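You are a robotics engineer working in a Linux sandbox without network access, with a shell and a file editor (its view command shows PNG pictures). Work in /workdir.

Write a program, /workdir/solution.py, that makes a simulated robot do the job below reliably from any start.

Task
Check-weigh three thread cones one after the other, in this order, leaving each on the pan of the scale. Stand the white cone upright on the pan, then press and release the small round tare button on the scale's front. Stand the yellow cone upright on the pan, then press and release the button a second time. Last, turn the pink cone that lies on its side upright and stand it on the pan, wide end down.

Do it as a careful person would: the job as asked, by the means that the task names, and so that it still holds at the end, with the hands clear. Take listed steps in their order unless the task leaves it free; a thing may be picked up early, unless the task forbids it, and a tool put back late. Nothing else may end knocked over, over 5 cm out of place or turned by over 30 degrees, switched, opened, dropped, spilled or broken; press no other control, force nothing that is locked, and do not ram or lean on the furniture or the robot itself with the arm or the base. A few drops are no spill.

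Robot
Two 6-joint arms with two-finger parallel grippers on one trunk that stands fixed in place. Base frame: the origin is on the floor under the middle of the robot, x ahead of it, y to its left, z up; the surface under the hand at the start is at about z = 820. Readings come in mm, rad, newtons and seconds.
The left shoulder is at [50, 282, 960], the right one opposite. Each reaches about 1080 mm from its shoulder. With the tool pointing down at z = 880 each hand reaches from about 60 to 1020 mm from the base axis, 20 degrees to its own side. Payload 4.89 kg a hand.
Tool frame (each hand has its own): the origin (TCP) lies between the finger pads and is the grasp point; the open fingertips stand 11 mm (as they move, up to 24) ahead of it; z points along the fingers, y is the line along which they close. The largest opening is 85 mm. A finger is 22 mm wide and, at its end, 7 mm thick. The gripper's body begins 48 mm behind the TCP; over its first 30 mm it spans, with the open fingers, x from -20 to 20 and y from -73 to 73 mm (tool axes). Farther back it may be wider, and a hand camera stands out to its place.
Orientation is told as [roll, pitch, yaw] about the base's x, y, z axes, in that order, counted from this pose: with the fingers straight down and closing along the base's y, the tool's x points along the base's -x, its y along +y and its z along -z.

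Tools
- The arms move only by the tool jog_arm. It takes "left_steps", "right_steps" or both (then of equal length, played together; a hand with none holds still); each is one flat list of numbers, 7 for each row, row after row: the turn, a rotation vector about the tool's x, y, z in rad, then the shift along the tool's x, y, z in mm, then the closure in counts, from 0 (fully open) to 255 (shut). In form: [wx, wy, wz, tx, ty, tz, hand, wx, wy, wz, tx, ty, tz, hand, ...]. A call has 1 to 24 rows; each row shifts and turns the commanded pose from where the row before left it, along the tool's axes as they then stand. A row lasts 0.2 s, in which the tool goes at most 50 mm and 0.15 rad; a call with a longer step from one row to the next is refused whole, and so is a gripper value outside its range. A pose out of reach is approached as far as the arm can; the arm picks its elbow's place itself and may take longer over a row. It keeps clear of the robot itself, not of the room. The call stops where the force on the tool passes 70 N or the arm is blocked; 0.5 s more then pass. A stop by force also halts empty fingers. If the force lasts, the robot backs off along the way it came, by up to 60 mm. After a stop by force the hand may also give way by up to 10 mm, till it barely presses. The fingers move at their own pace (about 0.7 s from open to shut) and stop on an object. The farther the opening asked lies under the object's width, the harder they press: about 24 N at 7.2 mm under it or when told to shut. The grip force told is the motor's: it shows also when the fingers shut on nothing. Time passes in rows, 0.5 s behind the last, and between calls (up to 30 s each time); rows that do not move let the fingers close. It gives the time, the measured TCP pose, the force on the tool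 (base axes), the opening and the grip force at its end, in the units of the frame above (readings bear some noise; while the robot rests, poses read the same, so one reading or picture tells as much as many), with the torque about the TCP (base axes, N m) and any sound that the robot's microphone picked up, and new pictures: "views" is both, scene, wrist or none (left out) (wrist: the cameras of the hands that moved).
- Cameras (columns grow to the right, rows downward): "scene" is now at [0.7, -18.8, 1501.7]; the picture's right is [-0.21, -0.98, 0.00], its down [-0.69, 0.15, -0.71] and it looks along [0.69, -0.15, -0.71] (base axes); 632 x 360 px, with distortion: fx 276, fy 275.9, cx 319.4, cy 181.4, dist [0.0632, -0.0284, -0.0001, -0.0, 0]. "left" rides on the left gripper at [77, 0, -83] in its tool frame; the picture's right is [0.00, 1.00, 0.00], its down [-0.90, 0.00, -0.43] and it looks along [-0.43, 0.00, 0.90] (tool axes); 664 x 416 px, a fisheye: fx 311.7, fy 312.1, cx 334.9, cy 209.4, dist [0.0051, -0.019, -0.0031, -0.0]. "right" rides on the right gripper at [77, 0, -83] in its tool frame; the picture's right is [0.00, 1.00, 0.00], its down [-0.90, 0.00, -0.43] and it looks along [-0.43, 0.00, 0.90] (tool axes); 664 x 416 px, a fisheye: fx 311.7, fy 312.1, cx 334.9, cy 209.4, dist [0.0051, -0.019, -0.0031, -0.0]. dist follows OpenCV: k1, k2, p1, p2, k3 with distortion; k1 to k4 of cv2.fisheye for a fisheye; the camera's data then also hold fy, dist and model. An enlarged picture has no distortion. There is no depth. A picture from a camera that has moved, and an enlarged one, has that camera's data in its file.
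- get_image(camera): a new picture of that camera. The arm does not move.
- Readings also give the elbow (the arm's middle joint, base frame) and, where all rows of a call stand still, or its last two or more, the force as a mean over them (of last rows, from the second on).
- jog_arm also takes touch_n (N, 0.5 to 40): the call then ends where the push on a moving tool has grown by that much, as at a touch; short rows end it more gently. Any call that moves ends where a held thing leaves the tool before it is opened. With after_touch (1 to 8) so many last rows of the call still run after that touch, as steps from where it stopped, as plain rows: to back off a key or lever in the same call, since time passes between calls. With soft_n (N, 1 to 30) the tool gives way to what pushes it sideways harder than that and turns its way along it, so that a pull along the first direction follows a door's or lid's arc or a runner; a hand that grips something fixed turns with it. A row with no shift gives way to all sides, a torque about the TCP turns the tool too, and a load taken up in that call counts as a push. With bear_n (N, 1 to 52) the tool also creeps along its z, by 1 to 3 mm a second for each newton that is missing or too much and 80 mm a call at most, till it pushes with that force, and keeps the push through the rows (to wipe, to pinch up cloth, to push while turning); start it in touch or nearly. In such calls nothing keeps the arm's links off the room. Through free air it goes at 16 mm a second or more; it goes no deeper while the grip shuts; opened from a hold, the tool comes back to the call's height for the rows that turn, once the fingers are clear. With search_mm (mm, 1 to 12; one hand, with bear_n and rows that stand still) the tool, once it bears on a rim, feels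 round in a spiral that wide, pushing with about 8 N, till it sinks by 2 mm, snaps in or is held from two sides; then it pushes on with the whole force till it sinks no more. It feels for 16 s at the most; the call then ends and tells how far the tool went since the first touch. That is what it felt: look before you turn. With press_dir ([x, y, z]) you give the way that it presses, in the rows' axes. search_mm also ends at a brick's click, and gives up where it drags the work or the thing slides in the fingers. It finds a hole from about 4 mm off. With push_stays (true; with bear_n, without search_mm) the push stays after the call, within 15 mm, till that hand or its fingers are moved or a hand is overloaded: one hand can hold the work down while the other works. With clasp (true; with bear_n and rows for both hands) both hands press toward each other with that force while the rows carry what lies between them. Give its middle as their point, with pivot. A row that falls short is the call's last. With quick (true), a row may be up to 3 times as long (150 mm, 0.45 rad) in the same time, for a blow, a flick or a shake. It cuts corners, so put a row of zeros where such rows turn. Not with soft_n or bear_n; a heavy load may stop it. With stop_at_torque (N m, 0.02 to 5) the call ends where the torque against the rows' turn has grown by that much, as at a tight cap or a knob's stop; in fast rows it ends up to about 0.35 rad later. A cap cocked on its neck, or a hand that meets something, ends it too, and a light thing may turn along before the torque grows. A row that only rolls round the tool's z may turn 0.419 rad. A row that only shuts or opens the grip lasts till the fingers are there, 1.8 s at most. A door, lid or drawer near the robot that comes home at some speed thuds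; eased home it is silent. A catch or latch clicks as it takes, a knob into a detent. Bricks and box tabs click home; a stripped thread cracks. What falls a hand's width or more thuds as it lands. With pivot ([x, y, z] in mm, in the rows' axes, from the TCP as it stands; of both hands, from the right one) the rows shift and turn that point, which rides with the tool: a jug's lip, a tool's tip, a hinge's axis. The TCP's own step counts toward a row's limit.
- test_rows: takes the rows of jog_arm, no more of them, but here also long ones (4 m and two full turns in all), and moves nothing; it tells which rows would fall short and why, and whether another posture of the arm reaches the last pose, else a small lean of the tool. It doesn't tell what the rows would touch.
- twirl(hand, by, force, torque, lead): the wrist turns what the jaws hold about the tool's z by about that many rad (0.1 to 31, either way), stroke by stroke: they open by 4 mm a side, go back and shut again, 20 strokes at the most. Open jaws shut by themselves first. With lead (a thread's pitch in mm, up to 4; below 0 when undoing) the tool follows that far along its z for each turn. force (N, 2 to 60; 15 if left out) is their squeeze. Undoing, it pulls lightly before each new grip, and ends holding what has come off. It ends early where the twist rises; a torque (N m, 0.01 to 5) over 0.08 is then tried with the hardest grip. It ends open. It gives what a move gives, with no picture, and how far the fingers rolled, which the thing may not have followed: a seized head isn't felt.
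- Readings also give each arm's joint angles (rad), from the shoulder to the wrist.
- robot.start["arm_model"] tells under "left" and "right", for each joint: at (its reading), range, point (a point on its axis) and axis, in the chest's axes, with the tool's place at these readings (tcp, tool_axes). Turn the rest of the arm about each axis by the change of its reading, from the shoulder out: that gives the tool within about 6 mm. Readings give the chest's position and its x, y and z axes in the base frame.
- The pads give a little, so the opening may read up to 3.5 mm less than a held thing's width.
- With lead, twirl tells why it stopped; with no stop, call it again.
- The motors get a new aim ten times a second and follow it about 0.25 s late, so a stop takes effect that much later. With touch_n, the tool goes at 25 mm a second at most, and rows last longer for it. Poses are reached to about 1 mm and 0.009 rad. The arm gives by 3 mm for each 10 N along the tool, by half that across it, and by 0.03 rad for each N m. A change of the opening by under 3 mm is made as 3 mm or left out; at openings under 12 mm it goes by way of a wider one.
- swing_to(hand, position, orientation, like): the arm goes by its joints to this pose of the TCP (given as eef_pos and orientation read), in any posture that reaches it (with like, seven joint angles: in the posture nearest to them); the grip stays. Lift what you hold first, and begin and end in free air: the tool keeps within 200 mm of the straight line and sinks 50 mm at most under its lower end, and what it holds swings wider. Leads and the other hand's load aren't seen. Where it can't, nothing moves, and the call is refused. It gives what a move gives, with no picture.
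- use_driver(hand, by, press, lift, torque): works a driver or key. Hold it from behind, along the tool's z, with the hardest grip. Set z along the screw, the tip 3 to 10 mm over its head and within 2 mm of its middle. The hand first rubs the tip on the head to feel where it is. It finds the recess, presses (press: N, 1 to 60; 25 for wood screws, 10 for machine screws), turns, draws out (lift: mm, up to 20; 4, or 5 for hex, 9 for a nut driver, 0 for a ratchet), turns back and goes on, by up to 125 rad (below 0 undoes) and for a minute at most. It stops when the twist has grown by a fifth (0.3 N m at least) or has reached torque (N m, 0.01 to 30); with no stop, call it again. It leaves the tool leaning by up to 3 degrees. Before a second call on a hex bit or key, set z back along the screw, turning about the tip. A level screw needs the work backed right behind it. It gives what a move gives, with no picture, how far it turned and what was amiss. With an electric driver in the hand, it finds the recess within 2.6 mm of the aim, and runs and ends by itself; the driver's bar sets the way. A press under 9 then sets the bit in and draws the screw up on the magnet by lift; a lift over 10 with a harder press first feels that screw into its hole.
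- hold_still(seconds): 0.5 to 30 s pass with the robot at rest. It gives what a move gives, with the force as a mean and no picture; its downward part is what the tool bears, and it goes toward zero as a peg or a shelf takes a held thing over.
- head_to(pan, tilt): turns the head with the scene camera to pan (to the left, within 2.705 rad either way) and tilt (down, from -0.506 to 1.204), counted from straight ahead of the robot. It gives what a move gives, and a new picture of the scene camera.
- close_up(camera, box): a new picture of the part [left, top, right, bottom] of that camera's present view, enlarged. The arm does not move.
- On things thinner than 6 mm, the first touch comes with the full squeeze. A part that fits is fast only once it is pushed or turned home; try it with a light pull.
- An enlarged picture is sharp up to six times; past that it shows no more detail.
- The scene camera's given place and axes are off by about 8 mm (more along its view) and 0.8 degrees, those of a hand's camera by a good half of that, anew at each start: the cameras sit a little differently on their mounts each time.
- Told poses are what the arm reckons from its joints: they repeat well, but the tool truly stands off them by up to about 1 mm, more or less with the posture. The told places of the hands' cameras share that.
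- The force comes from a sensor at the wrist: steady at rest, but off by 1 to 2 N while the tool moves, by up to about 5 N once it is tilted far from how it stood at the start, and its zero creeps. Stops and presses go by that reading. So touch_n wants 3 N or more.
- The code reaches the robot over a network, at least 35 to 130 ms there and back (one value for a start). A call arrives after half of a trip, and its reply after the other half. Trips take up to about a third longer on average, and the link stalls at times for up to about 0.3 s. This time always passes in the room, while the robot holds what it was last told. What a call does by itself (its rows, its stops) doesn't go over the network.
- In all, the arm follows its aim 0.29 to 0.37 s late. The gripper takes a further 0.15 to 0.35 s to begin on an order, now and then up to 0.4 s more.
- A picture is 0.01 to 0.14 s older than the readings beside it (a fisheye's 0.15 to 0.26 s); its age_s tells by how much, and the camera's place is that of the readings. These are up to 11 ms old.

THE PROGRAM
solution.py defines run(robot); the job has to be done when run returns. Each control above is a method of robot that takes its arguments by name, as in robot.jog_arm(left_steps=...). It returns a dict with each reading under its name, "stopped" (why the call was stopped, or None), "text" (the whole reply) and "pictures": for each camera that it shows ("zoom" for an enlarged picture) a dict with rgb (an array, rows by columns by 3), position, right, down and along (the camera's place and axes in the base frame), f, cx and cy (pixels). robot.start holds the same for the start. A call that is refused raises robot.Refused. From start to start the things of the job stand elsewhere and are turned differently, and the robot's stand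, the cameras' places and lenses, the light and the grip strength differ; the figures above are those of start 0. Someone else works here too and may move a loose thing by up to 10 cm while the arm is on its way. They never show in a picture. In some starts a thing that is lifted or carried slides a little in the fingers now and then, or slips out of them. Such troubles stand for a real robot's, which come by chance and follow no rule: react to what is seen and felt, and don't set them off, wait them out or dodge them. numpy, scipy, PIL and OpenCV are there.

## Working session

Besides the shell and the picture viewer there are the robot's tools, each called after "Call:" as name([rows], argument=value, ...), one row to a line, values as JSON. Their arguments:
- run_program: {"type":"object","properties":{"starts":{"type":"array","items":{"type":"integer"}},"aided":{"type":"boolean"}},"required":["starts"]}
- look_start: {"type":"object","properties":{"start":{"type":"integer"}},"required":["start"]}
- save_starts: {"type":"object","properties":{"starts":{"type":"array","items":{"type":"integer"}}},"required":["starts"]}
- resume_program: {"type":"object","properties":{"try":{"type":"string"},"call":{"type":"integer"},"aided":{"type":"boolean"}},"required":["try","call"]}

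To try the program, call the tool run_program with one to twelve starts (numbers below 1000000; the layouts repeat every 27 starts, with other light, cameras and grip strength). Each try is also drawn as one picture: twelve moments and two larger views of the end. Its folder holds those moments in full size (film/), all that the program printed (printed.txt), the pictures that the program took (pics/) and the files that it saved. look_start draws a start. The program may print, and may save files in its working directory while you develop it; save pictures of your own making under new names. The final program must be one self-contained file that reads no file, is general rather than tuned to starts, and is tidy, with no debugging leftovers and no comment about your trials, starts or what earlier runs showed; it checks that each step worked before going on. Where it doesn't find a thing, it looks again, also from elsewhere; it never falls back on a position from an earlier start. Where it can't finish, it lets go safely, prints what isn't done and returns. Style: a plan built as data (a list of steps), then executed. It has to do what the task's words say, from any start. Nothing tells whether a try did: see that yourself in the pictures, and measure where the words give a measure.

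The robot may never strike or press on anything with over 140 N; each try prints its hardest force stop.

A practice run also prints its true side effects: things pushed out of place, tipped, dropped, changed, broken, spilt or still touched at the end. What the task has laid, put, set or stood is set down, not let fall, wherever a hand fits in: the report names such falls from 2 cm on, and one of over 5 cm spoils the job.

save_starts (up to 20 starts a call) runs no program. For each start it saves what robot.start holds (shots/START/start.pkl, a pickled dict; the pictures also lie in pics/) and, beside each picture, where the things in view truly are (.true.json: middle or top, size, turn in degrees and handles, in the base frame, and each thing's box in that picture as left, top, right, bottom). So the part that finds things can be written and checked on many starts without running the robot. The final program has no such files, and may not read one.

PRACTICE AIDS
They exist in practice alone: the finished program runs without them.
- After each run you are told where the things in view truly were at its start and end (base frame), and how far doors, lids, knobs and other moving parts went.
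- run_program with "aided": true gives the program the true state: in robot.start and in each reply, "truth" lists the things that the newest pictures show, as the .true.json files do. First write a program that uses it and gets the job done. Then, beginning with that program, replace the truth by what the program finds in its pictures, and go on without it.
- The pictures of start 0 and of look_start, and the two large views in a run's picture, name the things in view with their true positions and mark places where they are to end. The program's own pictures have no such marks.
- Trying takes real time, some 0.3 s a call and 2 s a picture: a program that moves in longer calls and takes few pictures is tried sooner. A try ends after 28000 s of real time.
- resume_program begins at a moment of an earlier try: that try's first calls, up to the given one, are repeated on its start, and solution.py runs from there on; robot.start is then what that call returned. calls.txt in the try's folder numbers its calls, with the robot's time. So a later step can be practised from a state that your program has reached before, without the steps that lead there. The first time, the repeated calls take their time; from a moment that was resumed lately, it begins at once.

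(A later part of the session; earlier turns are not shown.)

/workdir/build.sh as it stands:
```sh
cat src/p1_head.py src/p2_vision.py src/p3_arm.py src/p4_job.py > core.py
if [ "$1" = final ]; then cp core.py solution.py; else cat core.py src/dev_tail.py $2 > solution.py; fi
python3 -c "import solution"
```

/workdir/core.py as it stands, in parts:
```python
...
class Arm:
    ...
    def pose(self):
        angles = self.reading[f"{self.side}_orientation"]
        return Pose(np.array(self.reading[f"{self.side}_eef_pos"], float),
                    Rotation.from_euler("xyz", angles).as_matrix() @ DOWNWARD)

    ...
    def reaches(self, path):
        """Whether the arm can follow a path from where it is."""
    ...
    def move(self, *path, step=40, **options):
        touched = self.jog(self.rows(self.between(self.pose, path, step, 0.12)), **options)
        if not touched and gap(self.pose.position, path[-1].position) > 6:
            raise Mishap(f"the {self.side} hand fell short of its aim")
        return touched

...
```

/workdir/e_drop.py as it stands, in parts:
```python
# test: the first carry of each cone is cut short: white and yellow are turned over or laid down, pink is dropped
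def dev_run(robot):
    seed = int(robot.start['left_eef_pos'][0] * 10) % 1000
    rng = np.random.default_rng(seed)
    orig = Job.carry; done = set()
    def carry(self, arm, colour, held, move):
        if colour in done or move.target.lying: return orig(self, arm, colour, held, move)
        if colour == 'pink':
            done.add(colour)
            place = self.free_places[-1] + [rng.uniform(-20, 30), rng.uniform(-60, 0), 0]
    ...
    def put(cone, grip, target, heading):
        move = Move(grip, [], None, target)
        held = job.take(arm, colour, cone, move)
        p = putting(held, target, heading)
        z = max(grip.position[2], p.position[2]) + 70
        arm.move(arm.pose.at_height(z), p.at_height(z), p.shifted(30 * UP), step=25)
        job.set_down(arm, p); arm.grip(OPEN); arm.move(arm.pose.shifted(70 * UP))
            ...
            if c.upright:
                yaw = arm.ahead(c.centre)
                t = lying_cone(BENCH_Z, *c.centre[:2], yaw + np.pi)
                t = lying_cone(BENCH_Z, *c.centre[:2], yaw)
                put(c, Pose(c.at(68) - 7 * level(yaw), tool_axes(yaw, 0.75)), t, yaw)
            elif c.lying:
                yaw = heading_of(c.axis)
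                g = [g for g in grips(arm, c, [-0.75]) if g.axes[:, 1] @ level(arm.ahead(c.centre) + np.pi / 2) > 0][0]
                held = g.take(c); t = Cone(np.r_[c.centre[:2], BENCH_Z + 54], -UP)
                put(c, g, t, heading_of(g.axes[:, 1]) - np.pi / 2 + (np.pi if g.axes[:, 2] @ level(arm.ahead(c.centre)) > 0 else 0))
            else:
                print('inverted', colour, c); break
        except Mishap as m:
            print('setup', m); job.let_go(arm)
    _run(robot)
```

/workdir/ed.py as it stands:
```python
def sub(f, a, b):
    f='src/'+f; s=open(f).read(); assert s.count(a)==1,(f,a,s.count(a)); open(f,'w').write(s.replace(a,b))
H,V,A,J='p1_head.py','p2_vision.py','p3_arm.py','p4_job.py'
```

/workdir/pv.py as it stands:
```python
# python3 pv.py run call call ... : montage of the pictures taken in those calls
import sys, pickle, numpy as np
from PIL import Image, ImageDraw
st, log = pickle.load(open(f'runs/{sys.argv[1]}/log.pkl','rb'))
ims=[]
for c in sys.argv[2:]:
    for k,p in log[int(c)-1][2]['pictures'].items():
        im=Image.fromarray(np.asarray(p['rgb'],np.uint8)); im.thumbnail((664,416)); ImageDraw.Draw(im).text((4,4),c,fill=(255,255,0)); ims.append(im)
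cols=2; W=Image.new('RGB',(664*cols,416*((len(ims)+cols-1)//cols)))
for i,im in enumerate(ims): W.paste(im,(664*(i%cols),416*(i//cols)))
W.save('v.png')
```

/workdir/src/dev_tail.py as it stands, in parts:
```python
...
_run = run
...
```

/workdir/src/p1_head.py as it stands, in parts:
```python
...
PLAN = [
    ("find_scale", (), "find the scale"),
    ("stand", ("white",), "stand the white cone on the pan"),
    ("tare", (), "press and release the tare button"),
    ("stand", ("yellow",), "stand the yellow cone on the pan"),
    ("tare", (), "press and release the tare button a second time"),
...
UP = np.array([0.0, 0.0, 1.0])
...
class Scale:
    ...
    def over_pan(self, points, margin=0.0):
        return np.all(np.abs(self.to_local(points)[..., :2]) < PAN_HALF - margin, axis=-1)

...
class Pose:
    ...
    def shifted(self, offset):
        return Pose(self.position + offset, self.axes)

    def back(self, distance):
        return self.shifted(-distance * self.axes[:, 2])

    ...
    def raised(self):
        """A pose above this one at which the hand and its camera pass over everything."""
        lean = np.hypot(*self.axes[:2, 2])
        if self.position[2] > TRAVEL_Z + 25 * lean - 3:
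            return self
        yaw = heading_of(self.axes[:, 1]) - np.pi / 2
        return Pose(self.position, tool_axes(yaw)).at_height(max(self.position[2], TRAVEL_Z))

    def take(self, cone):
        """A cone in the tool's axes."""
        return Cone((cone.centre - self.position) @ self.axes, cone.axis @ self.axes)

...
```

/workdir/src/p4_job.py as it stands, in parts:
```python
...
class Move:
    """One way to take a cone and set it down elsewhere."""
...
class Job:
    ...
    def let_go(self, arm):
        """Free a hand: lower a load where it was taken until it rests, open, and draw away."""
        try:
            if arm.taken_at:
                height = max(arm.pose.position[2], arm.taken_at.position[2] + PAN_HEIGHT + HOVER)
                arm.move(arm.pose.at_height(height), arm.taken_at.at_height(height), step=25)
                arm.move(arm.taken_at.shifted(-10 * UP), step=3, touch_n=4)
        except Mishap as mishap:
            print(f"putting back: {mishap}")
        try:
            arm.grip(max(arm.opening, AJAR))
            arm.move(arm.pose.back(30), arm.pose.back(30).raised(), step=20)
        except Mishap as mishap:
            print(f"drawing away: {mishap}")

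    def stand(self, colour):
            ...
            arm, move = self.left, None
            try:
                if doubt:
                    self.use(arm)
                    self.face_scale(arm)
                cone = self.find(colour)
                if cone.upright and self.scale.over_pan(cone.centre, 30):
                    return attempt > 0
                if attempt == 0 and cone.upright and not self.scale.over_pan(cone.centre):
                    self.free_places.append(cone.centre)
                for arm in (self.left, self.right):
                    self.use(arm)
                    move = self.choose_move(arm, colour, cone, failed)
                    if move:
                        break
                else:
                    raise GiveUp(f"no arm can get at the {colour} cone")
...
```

```bash
cd /workdir && tail -14 runs/012_start13/dev.txt | cut -c1-260; python3 pv.py 012_start13 28 39
```

```text
60 jog_arm 110.0 l [343.4, 117.9, 913.3] [0.005, -0.82, -0.477] w 62.3 F [-1.1, -0.4, 2.7] ['left'] 
   > spot_again (array([ 3.98, -2.54,  0.  ]), 0.32)
PRINT setup the cone is not seen where it was
61 jog_arm 111.1 l [343.4, 117.9, 913.3] [0.005, -0.82, -0.477] w 62.3 F [-0.7, -0.3, 2.6] [] 
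62 jog_arm 112.1 l [337.0, 121.2, 919.5] [0.005, -0.82, -0.477] w 62.3 F [-0.6, -0.5, 1.9] [] ["left hand out of reach, approached as far as the arm can: row 1 (row 1: the arm would meet the robot's body; short by 6.0 mm and 0.0 rad)"]
PRINT drawing away: the left hand fell short of its aim
63 jog_arm 117.2 r [-601.3, -677.4, 1189.3] [-0.007, 0.0, -2.686] w 76.3 F [0.4, 0.3, -0.7] [] ['right hand out of reach, approached as far as the arm can: row 17 (row 17: joint 1 at its end (1 is at the shoulder); short by 12.0 mm and 0.017 rad
64 jog_arm 118.1 r [-603.4, -675.9, 1189.3] [-0.005, 0.002, -2.695] w 76.3 F [0.3, 0.6, 0.1] [] ['right hand out of reach, approached as far as the arm can: row 1 (row 1: joint 1 at its end (1 is at the shoulder); short by 36.0 mm and 0.07 rad)']
65 jog_arm 119.5 l [337.1, 121.2, 919.5] [0.005, -0.82, -0.477] w 76.3 F [-0.5, 0.0, 2.1] [] 
66 jog_arm 120.4 l [337.1, 121.2, 919.5] [0.005, -0.82, -0.477] w 76.3 F [-0.8, 0.0, 1.8] [] ["left hand out of reach, approached as far as the arm can: row 1 (row 1: the arm would meet the robot's body; short by 15.0 mm and 0.0 rad)"]
PRINT drawing away: the left hand fell short of its aim
67 jog_arm 121.4 r [-603.4, -676.0, 1189.3] [-0.007, 0.0, -2.695] w 76.3 F [0.5, 0.6, 0.2] [] 
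68 jog_arm 122.7 r [-603.5, -676.1, 1219.1] [-0.007, 0.0, -2.695] w 76.3 F [0.0, 0.1, -0.3] [] 
PRINT Stopped: the right hand fell short of its aim. Not done: find the scale; stand the white cone on the pan; press and release the tare button; stand the yellow cone on the pan; press and release the tare button a second time; stand the pink cone on the pan
```

View /workdir/v.png

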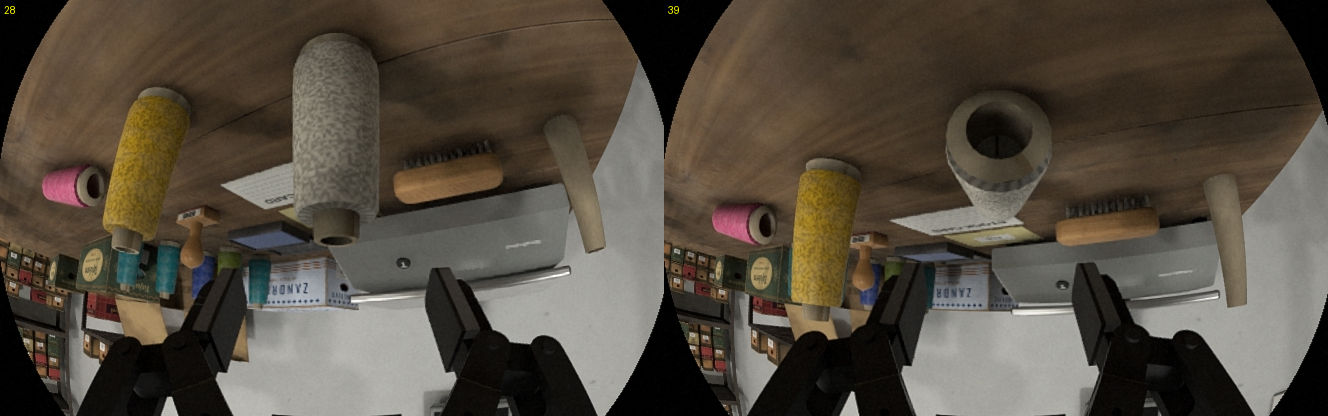

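```bash
cd /workdir && python3 - <<'EOF'
from ed import *
sub(J,'''            arm.move(arm.pose.back(30), arm.pose.back(30).raised(), step=20)
''','''            away = [arm.pose.back(30), arm.pose.back(30).raised()]
            arm.move(*(away if arm.reaches(away) else [arm.pose.shifted(60 * UP), arm.pose.raised()]), step=20)
''')
s=open('e_drop.py').read()
s=s.replace("    _run(robot)","""    globals()['SEEN'] = 0.58; job.cones.pop(colour)
    for step, a, words in PLAN[1:]:
        getattr(job, step)(*a); print('done', words[:20])""").replace("                held = g.take(c);","                globals()['SEEN'] = 0.15; held = g.take(c);").replace("        move = Move(grip, [], None, target)\n        held = job.take(arm, colour, cone, move)","        move = Move(grip, [], None, target)\n        held = job.take(arm, colour, cone, move); globals()['SEEN'] = 0.58").replace("[-0.75]","[-0.65]")
open('e_drop.py','w').write(s)
sub(J,'''                if attempt == 0 and cone.upright and not self.scale.over_pan(cone.centre):''','''                if attempt == 0 and not cone.lying and not self.scale.over_pan(cone.centre):''')
EOF
sh build.sh dev e_drop.py
```

```text
(no output)
```

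Call:
run_program(starts=[13,16])

```text
start 13: the program ran to its end; ended at 305 s after 157 calls; force stops 0; side effects: none; picture: runs/013_start13/film.png
truly, at the start (base frame, mm): thread cone middle [382.0, 103.0, 874.0], turned -166.0 degrees; shop scale pan top [810.0, 120.0, 925.0], turned -90.0 degrees; shop scale tare button middle [646.0, 60.0, 884.0], slid to -0.0 (shut 0.0, open 2.0); thread cone middle [350.0, -20.0, 874.0], turned 180.0 degrees; thread cone middle [337.0, -219.0, 840.0], turned 180.0 degrees; rubber stamp middle [510.0, -170.0, 859.0], turned -90.0 degrees; thread cone middle [670.0, -270.0, 874.0], turned 70.0 degrees; thread cone middle [510.0, -370.0, 874.0], turned 180.0 degrees; thread cone middle [590.0, -360.0, 874.0], turned -130.0 degrees; spent cardboard core middle [510.0, 250.0, 874.0], turned 180.0 degrees; thread cone middle [670.0, -350.0, 874.0], turned -80.0 degrees; ink pad middle [660.0, -140.0, 828.0], turned -90.0 degrees; thread cone middle [740.0, -255.0, 874.0], turned 170.0 degrees; thread cone middle [534.0, -460.0, 877.0], turned -142.0 degrees; index card middle [505.0, -15.0, 821.0], turned -90.0 degrees; thread cone middle [585.0, -459.0, 877.0], turned -179.0 degrees
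truly, at the end (base frame, mm): thread cone middle [757.0, 36.0, 979.0], turned 34.0 degrees; shop scale pan top [810.0, 120.0, 925.0], turned -90.0 degrees; shop scale tare button middle [646.0, 60.0, 884.0], slid to -0.0 (shut 0.0, open 2.0); thread cone middle [754.0, 121.0, 979.0], turned -149.0 degrees; thread cone middle [756.0, 210.0, 979.0], turned 179.0 degrees; spent cardboard core middle [510.0, 250.0, 874.0], turned 180.0 degrees; nail brush middle [520.0, 140.0, 837.0], turned -90.0 degrees
truly, parts that move: shop scale tare button slides from 0 (shut) to 2 (open) mm: -0 at the start, -0 to 1.5 on the way, -0 at the end; supplies drawer slides from 0 (shut) to 320 (open) mm: 0 at the start, 0 to 0 on the way, 0 at the end; lid turns from 0 (shut) to 130 (open) degrees: -0 at the start, -0 to -0 on the way, -0 at the end; light switch rocker turns from -7 (shut) to 7 (open) degrees: 7 at the start, 7 to 7 on the way, 7 at the end
inverted white Cone(centre=array([382.76,  99.43, 874.  ]), axis=array([ 0.,  0., -1.]), score=np.float64(0.7633189359710619))
done stand the white cone
done press and release th
done stand the yellow con
done press and release th
done stand the pink cone 
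done leave all three cone

start 16: the program ran to its end; ended at 322 s after 166 calls; force stops 0; side effects: none; picture: runs/013_start16/film.png
truly, at the start (base frame, mm): thread cone middle [370.0, 106.0, 874.0], turned 156.0 degrees; shop scale pan top [810.0, 120.0, 925.0], turned -90.0 degrees; shop scale tare button middle [646.0, 60.0, 884.0], slid to -0.0 (shut 0.0, open 2.0); thread cone middle [340.0, -16.0, 874.0], turned 45.0 degrees; thread cone middle [337.0, -219.0, 840.0], turned 180.0 degrees; spent cardboard core middle [510.0, 250.0, 874.0], turned 180.0 degrees; nail brush middle [520.0, 140.0, 837.0], turned -90.0 degrees; shop scale middle [790.0, 120.0, 1030.0], turned -90.0 degrees; rubber stamp middle [510.0, -170.0, 859.0], turned -90.0 degrees; fresh shade label middle [595.0, -15.0, 822.0], turned -90.0 degrees; label backing card middle [595.0, -15.0, 821.0], turned 180.0 degrees; index card middle [505.0, -15.0, 821.0], turned -90.0 degrees; thread cone middle [510.0, -370.0, 874.0], turned 180.0 degrees; thread cone middle [670.0, -270.0, 874.0], turned 70.0 degrees; ink pad middle [660.0, -140.0, 828.0], turned -90.0 degrees; thread cone middle [590.0, -360.0, 874.0], turned -130.0 degrees
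truly, at the end (base frame, mm): thread cone middle [762.0, 36.0, 979.0], turned 33.0 degrees; shop scale pan top [810.0, 120.0, 925.0], turned -90.0 degrees; shop scale tare button middle [646.0, 60.0, 884.0], slid to -0.0 (shut 0.0, open 2.0); thread cone middle [755.0, 122.0, 979.0], turned 77.0 degrees; thread cone middle [762.0, 208.0, 979.0], turned 178.0 degrees; spent cardboard core middle [510.0, 250.0, 874.0], turned 180.0 degrees; nail brush middle [520.0, 140.0, 837.0], turned -90.0 degrees
truly, parts that move: shop scale tare button slides from 0 (shut) to 2 (open) mm: -0 at the start, -0 to 1.7 on the way, -0 at the end; supplies drawer slides from 0 (shut) to 320 (open) mm: 0 at the start, 0 to 0 on the way, 0 at the end; lid turns from 0 (shut) to 130 (open) degrees: -0 at the start, -0 to -0 on the way, -0 at the end; light switch rocker turns from -7 (shut) to 7 (open) degrees: 7 at the start, 7 to 7 on the way, 7 at the end
setup the cone slipped out
inverted white Cone(centre=array([371.41,  97.93, 874.  ]), axis=array([ 0.,  0., -1.]), score=np.float64(0.7989132604033299))
white cone: the cone slipped out
done stand the white cone
done press and release th
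done stand the yellow con
done press and release th
done stand the pink cone 
done leave all three cone
```

```bash
cd /workdir && sh build.sh dev && cat >> solution.py <<'EOF'


def dev_run(robot):
    p = globals()['print']
    globals()['print'] = lambda *a: None if str(a[0]).startswith('done') else p(*a)
    _run(robot)
EOF
cat > quiet.py <<'EOF'


def dev_run(robot):
    p = globals()['print']
    globals()['print'] = lambda *a: None if str(a[0]).startswith('done') else p(*a)
    _run(robot)
EOF
```

```text
(no output)
```

Call:
run_program(starts=[17,18,19,20,21,22,23,24,25,26])

```text
start 17: the program crashed; ended at 6 s after 1 calls; force stops 0; side effects: none; picture: runs/014_start17/film.png
truly, at the start (base frame, mm): thread cone middle [356.0, 119.0, 874.0], turned -117.0 degrees; shop scale pan top [810.0, 120.0, 925.0], turned -90.0 degrees; shop scale tare button middle [646.0, 60.0, 884.0], slid to -0.0 (shut 0.0, open 2.0); thread cone middle [363.0, -22.0, 874.0], turned -72.0 degrees; thread cone middle [337.0, -219.0, 840.0], turned 180.0 degrees; spent cardboard core middle [510.0, 250.0, 874.0], turned 180.0 degrees; nail brush middle [520.0, 140.0, 837.0], turned -90.0 degrees; rubber stamp middle [510.0, -170.0, 859.0], turned -90.0 degrees; thread cone middle [510.0, -370.0, 874.0], turned 180.0 degrees; thread cone middle [670.0, -270.0, 874.0], turned 70.0 degrees; thread cone middle [590.0, -360.0, 874.0], turned -130.0 degrees; thread cone middle [670.0, -350.0, 874.0], turned -80.0 degrees; ink pad middle [660.0, -140.0, 828.0], turned -90.0 degrees; thread cone middle [740.0, -255.0, 874.0], turned 170.0 degrees; shop scale middle [790.0, 120.0, 1030.0], turned -90.0 degrees; thread cone middle [534.0, -460.0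, 877.0], turned -142.0 degrees
truly, at the end (base frame, mm): thread cone middle [356.0, 119.0, 874.0], turned -117.0 degrees; shop scale pan top [810.0, 120.0, 925.0], turned -90.0 degrees; shop scale tare button middle [646.0, 60.0, 884.0], slid to -0.0 (shut 0.0, open 2.0); thread cone middle [363.0, -22.0, 874.0], turned -72.0 degrees; thread cone middle [337.0, -219.0, 840.0], turned 180.0 degrees; spent cardboard core middle [510.0, 250.0, 874.0], turned 180.0 degrees; nail brush middle [520.0, 140.0, 837.0], turned -90.0 degrees; shop scale middle [790.0, 120.0, 1030.0], turned -90.0 degrees; index card middle [505.0, -15.0, 821.0], turned -90.0 degrees; fresh shade label middle [595.0, -15.0, 822.0], turned -90.0 degrees; label backing card middle [595.0, -15.0, 821.0], turned 180.0 degrees
truly, parts that move: shop scale tare button slides from 0 (shut) to 2 (open) mm: -0 at the start, -0 to -0 on the way, -0 at the end
e "solution.py", line 1040, in run
    (g.get('dev_run') or _run)(P())
    ~~~~~~~~~~~~~~~~~~~~~~~~~~^^^^^
  File "solution.py", line 1050, in dev_run
    _run(robot)
    ~~~~^^^^^^^
  File "solution.py", line 995, in run
    getattr(job, step)(*arguments)
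    ~~~~~~~~~~~~~~~~~~^^^^^^^^^^^^
  File "solution.py", line 690, in find_scale
    self.clear_view()
    ~~~~~~~~~~~~~~~^^
  File "solution.py", line 664, in clear_view
    arm.travel(arm.rest)
    ~~~~~~~~~~^^^^^^^^^^
  File "solution.py", line 569, in travel
    self.move(*self.way_to(pose))
    ~~~~~~~~~^^^^^^^^^^^^^^^^^^^^
  File "solution.py", line 553, in move
    touched = self.jog(self.rows(self.between(self.pose, path, step, 0.12)), **options)
  File "solution.py", line 538, in jog
    self.reading = self.send(self.robot.jog_arm, rows[first:first + 24], **options)
                   ~~~~~~~~~^^^^^^^^^^^^^^^^^^^^^^^^^^^^^^^^^^^^^^^^^^^^^^^^^^^^^^^
  File "solution.py", line 522, in send
    return control(**{f"{self.side}_steps": [value for row in rows for value in row]}, **options)
  File "solution.py", line 1024, in f
    say(len(log), n, r['time_s'], h[0], r[h + '_eef_pos'], r[h + '_orientation'], 'w', r[h + '_gripper_width'], 'F', r[h + '_contact_force'], list(r['pictures']), str(ex)[:150] if ex else '')
    ~~~^^^^^^^^^^^^^^^^^^^^^^^^^^^^^^^^^^^^^^^^^^^^^^^^^^^^^^^^^^^^^^^^^^^^^^^^^^^^^^^^^^^^^^^^^^^^^^^^^^^^^^^^^^^^^^^^^^^^^^^^^^^^^^^^^^^^^^^^^^^^^^^^^^^^^^^^^^^^^^^^^^^^^^^^^^^^^^^^^^^^^^^^
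  File "solution.py", line 1010, in say
    def say(*a): print(*a, file=out, flush=True)
                 ~~~~~^^^^^^^^^^^^^^^^^^^^^^^^^^
TypeError: dev_run.<locals>.<lambda>() got an unexpected keyword argument 'file'

During handling of the above exception, another exception occurred:

Traceback (most recent call last):
  File "solution.py", line 1042, in run
    both(traceback.format_exc())
    ~~~~^^^^^^^^^^^^^^^^^^^^^^^^
  File "solution.py", line 1011, in both
    def both(*a): builtins.print(*a); say('PRINT', *a)
                                      ~~~^^^^^^^^^^^^^
  File "solution.py", line 1010, in say
    def say(*a): print(*a, file=out, flush=True)
                 ~~~~~^^^^^^^^^^^^^^^^^^^^^^^^^^
TypeError: dev_run.<locals>.<lambda>() got an unexpected keyword argument 'file'

start 18: the program crashed; ended at 6 s after 1 calls; force stops 0; side effects: none; picture: runs/014_start18/film.png
truly, at the start (base frame, mm): thread cone middle [405.0, 106.0, 874.0], turned -159.0 degrees; shop scale pan top [860.0, 120.0, 925.0], turned -90.0 degrees; shop scale tare button middle [696.0, 60.0, 884.0], slid to -0.0 (shut 0.0, open 2.0); thread cone middle [417.0, -29.0, 874.0], turned 88.0 degrees; thread cone middle [387.0, -219.0, 840.0], turned 180.0 degrees; rubber stamp middle [560.0, -170.0, 859.0], turned -90.0 degrees; spent cardboard core middle [560.0, 250.0, 874.0], turned 180.0 degrees; thread cone middle [560.0, -370.0, 874.0], turned -180.0 degrees; thread cone middle [720.0, -270.0, 874.0], turned 70.0 degrees; ink pad middle [710.0, -140.0, 828.0], turned -90.0 degrees; thread cone middle [640.0, -360.0, 874.0], turned -130.0 degrees; index card middle [555.0, -15.0, 821.0], turned -90.0 degrees; fresh shade label middle [645.0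, -15.0, 822.0], turned -90.0 degrees; label backing card middle [645.0, -15.0, 821.0], turned -180.0 degrees; thread cone middle [720.0, -350.0, 874.0], turned -80.0 degrees; nail brush middle [570.0, 140.0, 837.0], turned -90.0 degrees
truly, at the end (base frame, mm): thread cone middle [405.0, 106.0, 874.0], turned -159.0 degrees; shop scale pan top [860.0, 120.0, 925.0], turned -90.0 degrees; shop scale tare button middle [696.0, 60.0, 884.0], slid to -0.0 (shut 0.0, open 2.0); thread cone middle [417.0, -29.0, 874.0], turned 88.0 degrees; thread cone middle [387.0, -219.0, 840.0], turned 180.0 degrees; spent cardboard core middle [560.0, 250.0, 874.0], turned 180.0 degrees; nail brush middle [570.0, 140.0, 837.0], turned -90.0 degrees; shop scale middle [840.0, 120.0, 1030.0], turned -90.0 degrees
truly, parts that move: shop scale tare button slides from 0 (shut) to 2 (open) mm: -0 at the start, -0 to -0 on the way, -0 at the end
e "solution.py", line 1040, in run
    (g.get('dev_run') or _run)(P())
    ~~~~~~~~~~~~~~~~~~~~~~~~~~^^^^^
  File "solution.py", line 1050, in dev_run
    _run(robot)
    ~~~~^^^^^^^
  File "solution.py", line 995, in run
    getattr(job, step)(*arguments)
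    ~~~~~~~~~~~~~~~~~~^^^^^^^^^^^^
  File "solution.py", line 690, in find_scale
    self.clear_view()
    ~~~~~~~~~~~~~~~^^
  File "solution.py", line 664, in clear_view
    arm.travel(arm.rest)
    ~~~~~~~~~~^^^^^^^^^^
  File "solution.py", line 569, in travel
    self.move(*self.way_to(pose))
    ~~~~~~~~~^^^^^^^^^^^^^^^^^^^^
  File "solution.py", line 553, in move
    touched = self.jog(self.rows(self.between(self.pose, path, step, 0.12)), **options)
  File "solution.py", line 538, in jog
    self.reading = self.send(self.robot.jog_arm, rows[first:first + 24], **options)
                   ~~~~~~~~~^^^^^^^^^^^^^^^^^^^^^^^^^^^^^^^^^^^^^^^^^^^^^^^^^^^^^^^
  File "solution.py", line 522, in send
    return control(**{f"{self.side}_steps": [value for row in rows for value in row]}, **options)
  File "solution.py", line 1024, in f
    say(len(log), n, r['time_s'], h[0], r[h + '_eef_pos'], r[h + '_orientation'], 'w', r[h + '_gripper_width'], 'F', r[h + '_contact_force'], list(r['pictures']), str(ex)[:150] if ex else '')
    ~~~^^^^^^^^^^^^^^^^^^^^^^^^^^^^^^^^^^^^^^^^^^^^^^^^^^^^^^^^^^^^^^^^^^^^^^^^^^^^^^^^^^^^^^^^^^^^^^^^^^^^^^^^^^^^^^^^^^^^^^^^^^^^^^^^^^^^^^^^^^^^^^^^^^^^^^^^^^^^^^^^^^^^^^^^^^^^^^^^^^^^^^^^
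  File "solution.py", line 1010, in say
    def say(*a): print(*a, file=out, flush=True)
                 ~~~~~^^^^^^^^^^^^^^^^^^^^^^^^^^
TypeError: dev_run.<locals>.<lambda>() got an unexpected keyword argument 'file'

During handling of the above exception, another exception occurred:

Traceback (most recent call last):
  File "solution.py", line 1042, in run
    both(traceback.format_exc())
    ~~~~^^^^^^^^^^^^^^^^^^^^^^^^
  File "solution.py", line 1011, in both
    def both(*a): builtins.print(*a); say('PRINT', *a)
                                      ~~~^^^^^^^^^^^^^
  File "solution.py", line 1010, in say
    def say(*a): print(*a, file=out, flush=True)
                 ~~~~~^^^^^^^^^^^^^^^^^^^^^^^^^^
TypeError: dev_run.<locals>.<lambda>() got an unexpected keyword argument 'file'

start 19: the program crashed; ended at 6 s after 1 calls; force stops 0; side effects: none; picture: runs/014_start19/film.png
truly, at the start (base frame, mm): thread cone middle [420.0, 120.0, 874.0], turned 180.0 degrees; shop scale pan top [860.0, 120.0, 925.0], turned -90.0 degrees; shop scale tare button middle [696.0, 60.0, 884.0], slid to -0.0 (shut 0.0, open 2.0); thread cone middle [406.0, -3.0, 874.0], turned 48.0 degrees; thread cone middle [387.0, -219.0, 840.0], turned 180.0 degrees; spent cardboard core middle [560.0, 250.0, 874.0], turned 180.0 degrees; rubber stamp middle [560.0, -170.0, 859.0], turned -90.0 degrees; thread cone middle [560.0, -370.0, 874.0], turned -180.0 degrees; nail brush middle [570.0, 140.0, 837.0], turned -90.0 degrees; thread cone middle [640.0, -360.0, 874.0], turned -130.0 degrees; thread cone middle [720.0, -270.0, 874.0], turned 70.0 degrees; ink pad middle [710.0, -140.0, 828.0], turned -90.0 degrees; index card middle [555.0, -15.0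, 821.0], turned -90.0 degrees; thread cone middle [720.0, -350.0, 874.0], turned -80.0 degrees; fresh shade label middle [645.0, -15.0, 822.0], turned -90.0 degrees; label backing card middle [645.0, -15.0, 821.0], turned -180.0 degrees
truly, at the end (base frame, mm): thread cone middle [420.0, 120.0, 874.0], turned 180.0 degrees; shop scale pan top [860.0, 120.0, 925.0], turned -90.0 degrees; shop scale tare button middle [696.0, 60.0, 884.0], slid to -0.0 (shut 0.0, open 2.0); thread cone middle [406.0, -3.0, 874.0], turned 48.0 degrees; thread cone middle [387.0, -219.0, 840.0], turned 180.0 degrees; spent cardboard core middle [560.0, 250.0, 874.0], turned 180.0 degrees; nail brush middle [570.0, 140.0, 837.0], turned -90.0 degrees; shop scale middle [840.0, 120.0, 1030.0], turned -90.0 degrees; index card middle [555.0, -15.0, 821.0], turned -90.0 degrees; fresh shade label middle [645.0, -15.0, 822.0], turned -90.0 degrees; label backing card middle [645.0, -15.0, 821.0], turned -180.0 degrees
truly, parts that move: shop scale tare button slides from 0 (shut) to 2 (open) mm: -0 at the start, -0 to -0 on the way, -0 at the end
e "solution.py", line 1040, in run
    (g.get('dev_run') or _run)(P())
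    ~~~~~~~~~~~~~~~~~~~~~~~~~~^^^^^
  File "solution.py", line 1050, in dev_run
    _run(robot)
    ~~~~^^^^^^^
  File "solution.py", line 995, in run
    getattr(job, step)(*arguments)
    ~~~~~~~~~~~~~~~~~~^^^^^^^^^^^^
  File "solution.py", line 690, in find_scale
    self.clear_view()
    ~~~~~~~~~~~~~~~^^
  File "solution.py", line 664, in clear_view
    arm.travel(arm.rest)
    ~~~~~~~~~~^^^^^^^^^^
  File "solution.py", line 569, in travel
    self.move(*self.way_to(pose))
    ~~~~~~~~~^^^^^^^^^^^^^^^^^^^^
  File "solution.py", line 553, in move
    touched = self.jog(self.rows(self.between(self.pose, path, step, 0.12)), **options)
  File "solution.py", line 538, in jog
    self.reading = self.send(self.robot.jog_arm, rows[first:first + 24], **options)
                   ~~~~~~~~~^^^^^^^^^^^^^^^^^^^^^^^^^^^^^^^^^^^^^^^^^^^^^^^^^^^^^^^
  File "solution.py", line 522, in send
    return control(**{f"{self.side}_steps": [value for row in rows for value in row]}, **options)
  File "solution.py", line 1024, in f
    say(len(log), n, r['time_s'], h[0], r[h + '_eef_pos'], r[h + '_orientation'], 'w', r[h + '_gripper_width'], 'F', r[h + '_contact_force'], list(r['pictures']), str(ex)[:150] if ex else '')
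    ~~~^^^^^^^^^^^^^^^^^^^^^^^^^^^^^^^^^^^^^^^^^^^^^^^^^^^^^^^^^^^^^^^^^^^^^^^^^^^^^^^^^^^^^^^^^^^^^^^^^^^^^^^^^^^^^^^^^^^^^^^^^^^^^^^^^^^^^^^^^^^^^^^^^^^^^^^^^^^^^^^^^^^^^^^^^^^^^^^^^^^^^^^^
  File "solution.py", line 1010, in say
    def say(*a): print(*a, file=out, flush=True)
                 ~~~~~^^^^^^^^^^^^^^^^^^^^^^^^^^
TypeError: dev_run.<locals>.<lambda>() got an unexpected keyword argument 'file'

During handling of the above exception, another exception occurred:

Traceback (most recent call last):
  File "solution.py", line 1042, in run
    both(traceback.format_exc())
    ~~~~^^^^^^^^^^^^^^^^^^^^^^^^
  File "solution.py", line 1011, in both
    def both(*a): builtins.print(*a); say('PRINT', *a)
                                      ~~~^^^^^^^^^^^^^
  File "solution.py", line 1010, in say
    def say(*a): print(*a, file=out, flush=True)
                 ~~~~~^^^^^^^^^^^^^^^^^^^^^^^^^^
TypeError: dev_run.<locals>.<lambda>() got an unexpected keyword argument 'file'

start 20: the program crashed; ended at 6 s after 1 calls; force stops 0; side effects: none; picture: runs/014_start20/film.png
truly, at the start (base frame, mm): thread cone middle [377.0, 158.0, 874.0], turned -158.0 degrees; shop scale pan top [810.0, 170.0, 925.0], turned -90.0 degrees; shop scale tare button middle [646.0, 110.0, 884.0], slid to -0.0 (shut 0.0, open 2.0); thread cone middle [346.0, 12.0, 874.0], turned 44.0 degrees; thread cone middle [337.0, -169.0, 840.0], turned 180.0 degrees; spent cardboard core middle [510.0, 300.0, 874.0], turned 180.0 degrees; nail brush middle [520.0, 190.0, 837.0], turned -90.0 degrees; rubber stamp middle [510.0, -120.0, 859.0], turned -90.0 degrees; thread cone middle [510.0, -320.0, 874.0], turned 180.0 degrees; thread cone middle [670.0, -220.0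, 874.0], turned 70.0 degrees; thread cone middle [590.0, -310.0, 874.0], turned -130.0 degrees; index card middle [505.0, 35.0, 821.0], turned -90.0 degrees; ink pad middle [660.0, -90.0, 828.0], turned -90.0 degrees; shop scale middle [790.0, 170.0, 1030.0], turned -90.0 degrees; fresh shade label middle [595.0, 35.0, 822.0], turned -90.0 degrees; label backing card middle [595.0, 35.0, 821.0], turned 180.0 degrees
truly, at the end (base frame, mm): thread cone middle [377.0, 158.0, 874.0], turned -158.0 degrees; shop scale pan top [810.0, 170.0, 925.0], turned -90.0 degrees; shop scale tare button middle [646.0, 110.0, 884.0], slid to -0.0 (shut 0.0, open 2.0); thread cone middle [346.0, 12.0, 874.0], turned 44.0 degrees; thread cone middle [337.0, -169.0, 840.0], turned 180.0 degrees; spent cardboard core middle [510.0, 300.0, 874.0], turned 180.0 degrees; nail brush middle [520.0, 190.0, 837.0], turned -90.0 degrees; index card middle [505.0, 35.0, 821.0], turned -90.0 degrees; shop scale middle [790.0, 170.0, 1030.0], turned -90.0 degrees; fresh shade label middle [595.0, 35.0, 822.0], turned -90.0 degrees; label backing card middle [595.0, 35.0, 821.0], turned 180.0 degrees
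truly, parts that move: shop scale tare button slides from 0 (shut) to 2 (open) mm: -0 at the start, -0 to -0 on the way, -0 at the end
e "solution.py", line 1040, in run
    (g.get('dev_run') or _run)(P())
    ~~~~~~~~~~~~~~~~~~~~~~~~~~^^^^^
  File "solution.py", line 1050, in dev_run
    _run(robot)
    ~~~~^^^^^^^
  File "solution.py", line 995, in run
    getattr(job, step)(*arguments)
    ~~~~~~~~~~~~~~~~~~^^^^^^^^^^^^
  File "solution.py", line 690, in find_scale
    self.clear_view()
    ~~~~~~~~~~~~~~~^^
  File "solution.py", line 664, in clear_view
    arm.travel(arm.rest)
    ~~~~~~~~~~^^^^^^^^^^
  File "solution.py", line 569, in travel
    self.move(*self.way_to(pose))
    ~~~~~~~~~^^^^^^^^^^^^^^^^^^^^
  File "solution.py", line 553, in move
    touched = self.jog(self.rows(self.between(self.pose, path, step, 0.12)), **options)
  File "solution.py", line 538, in jog
    self.reading = self.send(self.robot.jog_arm, rows[first:first + 24], **options)
                   ~~~~~~~~~^^^^^^^^^^^^^^^^^^^^^^^^^^^^^^^^^^^^^^^^^^^^^^^^^^^^^^^
  File "solution.py", line 522, in send
    return control(**{f"{self.side}_steps": [value for row in rows for value in row]}, **options)
  File "solution.py", line 1024, in f
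    say(len(log), n, r['time_s'], h[0], r[h + '_eef_pos'], r[h + '_orientation'], 'w', r[h + '_gripper_width'], 'F', r[h + '_contact_force'], list(r['pictures']), str(ex)[:150] if ex else '')
    ~~~^^^^^^^^^^^^^^^^^^^^^^^^^^^^^^^^^^^^^^^^^^^^^^^^^^^^^^^^^^^^^^^^^^^^^^^^^^^^^^^^^^^^^^^^^^^^^^^^^^^^^^^^^^^^^^^^^^^^^^^^^^^^^^^^^^^^^^^^^^^^^^^^^^^^^^^^^^^^^^^^^^^^^^^^^^^^^^^^^^^^^^^^
  File "solution.py", line 1010, in say
    def say(*a): print(*a, file=out, flush=True)
                 ~~~~~^^^^^^^^^^^^^^^^^^^^^^^^^^
TypeError: dev_run.<locals>.<lambda>() got an unexpected keyword argument 'file'

During handling of the above exception, another exception occurred:

Traceback (most recent call last):
  File "solution.py", line 1042, in run
    both(traceback.format_exc())
    ~~~~^^^^^^^^^^^^^^^^^^^^^^^^
  File "solution.py", line 1011, in both
    def both(*a): builtins.print(*a); say('PRINT', *a)
                                      ~~~^^^^^^^^^^^^^
  File "solution.py", line 1010, in say
    def say(*a): print(*a, file=out, flush=True)
                 ~~~~~^^^^^^^^^^^^^^^^^^^^^^^^^^
TypeError: dev_run.<locals>.<lambda>() got an unexpected keyword argument 'file'

start 21: the program crashed; ended at 7 s after 1 calls; force stops 0; side effects: none; picture: runs/014_start21/film.png
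truly, at the start (base frame, mm): thread cone middle [435.0, 130.0, 874.0], turned -54.0 degrees; shop scale pan top [860.0, 120.0, 925.0], turned -90.0 degrees; shop scale tare button middle [696.0, 60.0, 884.0], slid to -0.0 (shut 0.0, open 2.0); thread cone middle [400.0, -20.0, 874.0], turned 180.0 degrees; thread cone middle [387.0, -219.0, 840.0], turned 180.0 degrees; rubber stamp middle [560.0, -170.0, 859.0], turned -90.0 degrees; thread cone middle [560.0, -370.0, 874.0], turned 180.0 degrees; thread cone middle [640.0, -360.0, 874.0], turned -130.0 degrees; thread cone middle [720.0, -270.0, 874.0], turned 70.0 degrees; spent cardboard core middle [560.0, 250.0, 874.0], turned 180.0 degrees; ink pad middle [710.0, -140.0, 828.0], turned -90.0 degrees; thread cone middle [720.0, -350.0, 874.0], turned -80.0 degrees; nail brush middle [570.0, 140.0, 837.0], turned -90.0 degrees; index card middle [555.0, -15.0, 821.0], turned -90.0 degrees; thread cone middle [584.0, -460.0, 877.0], turned -142.0 degrees; thread cone middle [790.0, -255.0, 874.0], turned 170.0 degrees
truly, at the end (base frame, mm): thread cone middle [435.0, 130.0, 874.0], turned -54.0 degrees; shop scale pan top [860.0, 120.0, 925.0], turned -90.0 degrees; shop scale tare button middle [696.0, 60.0, 884.0], slid to -0.0 (shut 0.0, open 2.0); thread cone middle [400.0, -20.0, 874.0], turned 180.0 degrees; thread cone middle [387.0, -219.0, 840.0], turned 180.0 degrees; spent cardboard core middle [560.0, 250.0, 874.0], turned 180.0 degrees; nail brush middle [570.0, 140.0, 837.0], turned -90.0 degrees
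truly, parts that move: shop scale tare button slides from 0 (shut) to 2 (open) mm: -0 at the start, -0 to -0 on the way, -0 at the end
e "solution.py", line 1040, in run
    (g.get('dev_run') or _run)(P())
    ~~~~~~~~~~~~~~~~~~~~~~~~~~^^^^^
  File "solution.py", line 1050, in dev_run
    _run(robot)
    ~~~~^^^^^^^
  File "solution.py", line 995, in run
    getattr(job, step)(*arguments)
    ~~~~~~~~~~~~~~~~~~^^^^^^^^^^^^
  File "solution.py", line 690, in find_scale
    self.clear_view()
    ~~~~~~~~~~~~~~~^^
  File "solution.py", line 664, in clear_view
    arm.travel(arm.rest)
    ~~~~~~~~~~^^^^^^^^^^
  File "solution.py", line 569, in travel
    self.move(*self.way_to(pose))
    ~~~~~~~~~^^^^^^^^^^^^^^^^^^^^
  File "solution.py", line 553, in move
    touched = self.jog(self.rows(self.between(self.pose, path, step, 0.12)), **options)
  File "solution.py", line 538, in jog
    self.reading = self.send(self.robot.jog_arm, rows[first:first + 24], **options)
                   ~~~~~~~~~^^^^^^^^^^^^^^^^^^^^^^^^^^^^^^^^^^^^^^^^^^^^^^^^^^^^^^^
  File "solution.py", line 522, in send
    return control(**{f"{self.side}_steps": [value for row in rows for value in row]}, **options)
  File "solution.py", line 1024, in f
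    say(len(log), n, r['time_s'], h[0], r[h + '_eef_pos'], r[h + '_orientation'], 'w', r[h + '_gripper_width'], 'F', r[h + '_contact_force'], list(r['pictures']), str(ex)[:150] if ex else '')
    ~~~^^^^^^^^^^^^^^^^^^^^^^^^^^^^^^^^^^^^^^^^^^^^^^^^^^^^^^^^^^^^^^^^^^^^^^^^^^^^^^^^^^^^^^^^^^^^^^^^^^^^^^^^^^^^^^^^^^^^^^^^^^^^^^^^^^^^^^^^^^^^^^^^^^^^^^^^^^^^^^^^^^^^^^^^^^^^^^^^^^^^^^^^
  File "solution.py", line 1010, in say
    def say(*a): print(*a, file=out, flush=True)
                 ~~~~~^^^^^^^^^^^^^^^^^^^^^^^^^^
TypeError: dev_run.<locals>.<lambda>() got an unexpected keyword argument 'file'

During handling of the above exception, another exception occurred:

Traceback (most recent call last):
  File "solution.py", line 1042, in run
    both(traceback.format_exc())
    ~~~~^^^^^^^^^^^^^^^^^^^^^^^^
  File "solution.py", line 1011, in both
    def both(*a): builtins.print(*a); say('PRINT', *a)
                                      ~~~^^^^^^^^^^^^^
  File "solution.py", line 1010, in say
    def say(*a): print(*a, file=out, flush=True)
                 ~~~~~^^^^^^^^^^^^^^^^^^^^^^^^^^
TypeError: dev_run.<locals>.<lambda>() got an unexpected keyword argument 'file'

start 22: the program crashed; ended at 6 s after 1 calls; force stops 0; side effects: none; picture: runs/014_start22/film.png
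truly, at the start (base frame, mm): thread cone middle [411.0, 154.0, 874.0], turned -148.0 degrees; shop scale pan top [860.0, 170.0, 925.0], turned -90.0 degrees; shop scale tare button middle [696.0, 110.0, 884.0], slid to -0.0 (shut 0.0, open 2.0); thread cone middle [399.0, 48.0, 874.0], turned 42.0 degrees; thread cone middle [387.0, -169.0, 840.0], turned 180.0 degrees; rubber stamp middle [560.0, -120.0, 859.0], turned -90.0 degrees; thread cone middle [560.0, -320.0, 874.0], turned -180.0 degrees; thread cone middle [720.0, -220.0, 874.0], turned 70.0 degrees; thread cone middle [640.0, -310.0, 874.0], turned -130.0 degrees; ink pad middle [710.0, -90.0, 828.0], turned -90.0 degrees; index card middle [555.0, 35.0, 821.0], turned -90.0 degrees; thread cone middle [720.0, -300.0, 874.0], turned -80.0 degrees; fresh shade label middle [645.0, 35.0, 822.0], turned -90.0 degrees; thread cone middle [790.0, -205.0, 874.0], turned 170.0 degrees; label backing card middle [645.0, 35.0, 821.0], turned -180.0 degrees; spent cardboard core middle [560.0, 300.0, 874.0], turned 180.0 degrees
truly, at the end (base frame, mm): thread cone middle [411.0, 154.0, 874.0], turned -148.0 degrees; shop scale pan top [860.0, 170.0, 925.0], turned -90.0 degrees; shop scale tare button middle [696.0, 110.0, 884.0], slid to -0.0 (shut 0.0, open 2.0); thread cone middle [399.0, 48.0, 874.0], turned 42.0 degrees; thread cone middle [387.0, -169.0, 840.0], turned 180.0 degrees; spent cardboard core middle [560.0, 300.0, 874.0], turned 180.0 degrees; nail brush middle [570.0, 190.0, 837.0], turned -90.0 degrees
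truly, parts that move: shop scale tare button slides from 0 (shut) to 2 (open) mm: -0 at the start, -0 to -0 on the way, -0 at the end
e "solution.py", line 1040, in run
    (g.get('dev_run') or _run)(P())
    ~~~~~~~~~~~~~~~~~~~~~~~~~~^^^^^
  File "solution.py", line 1050, in dev_run
    _run(robot)
    ~~~~^^^^^^^
  File "solution.py", line 995, in run
    getattr(job, step)(*arguments)
    ~~~~~~~~~~~~~~~~~~^^^^^^^^^^^^
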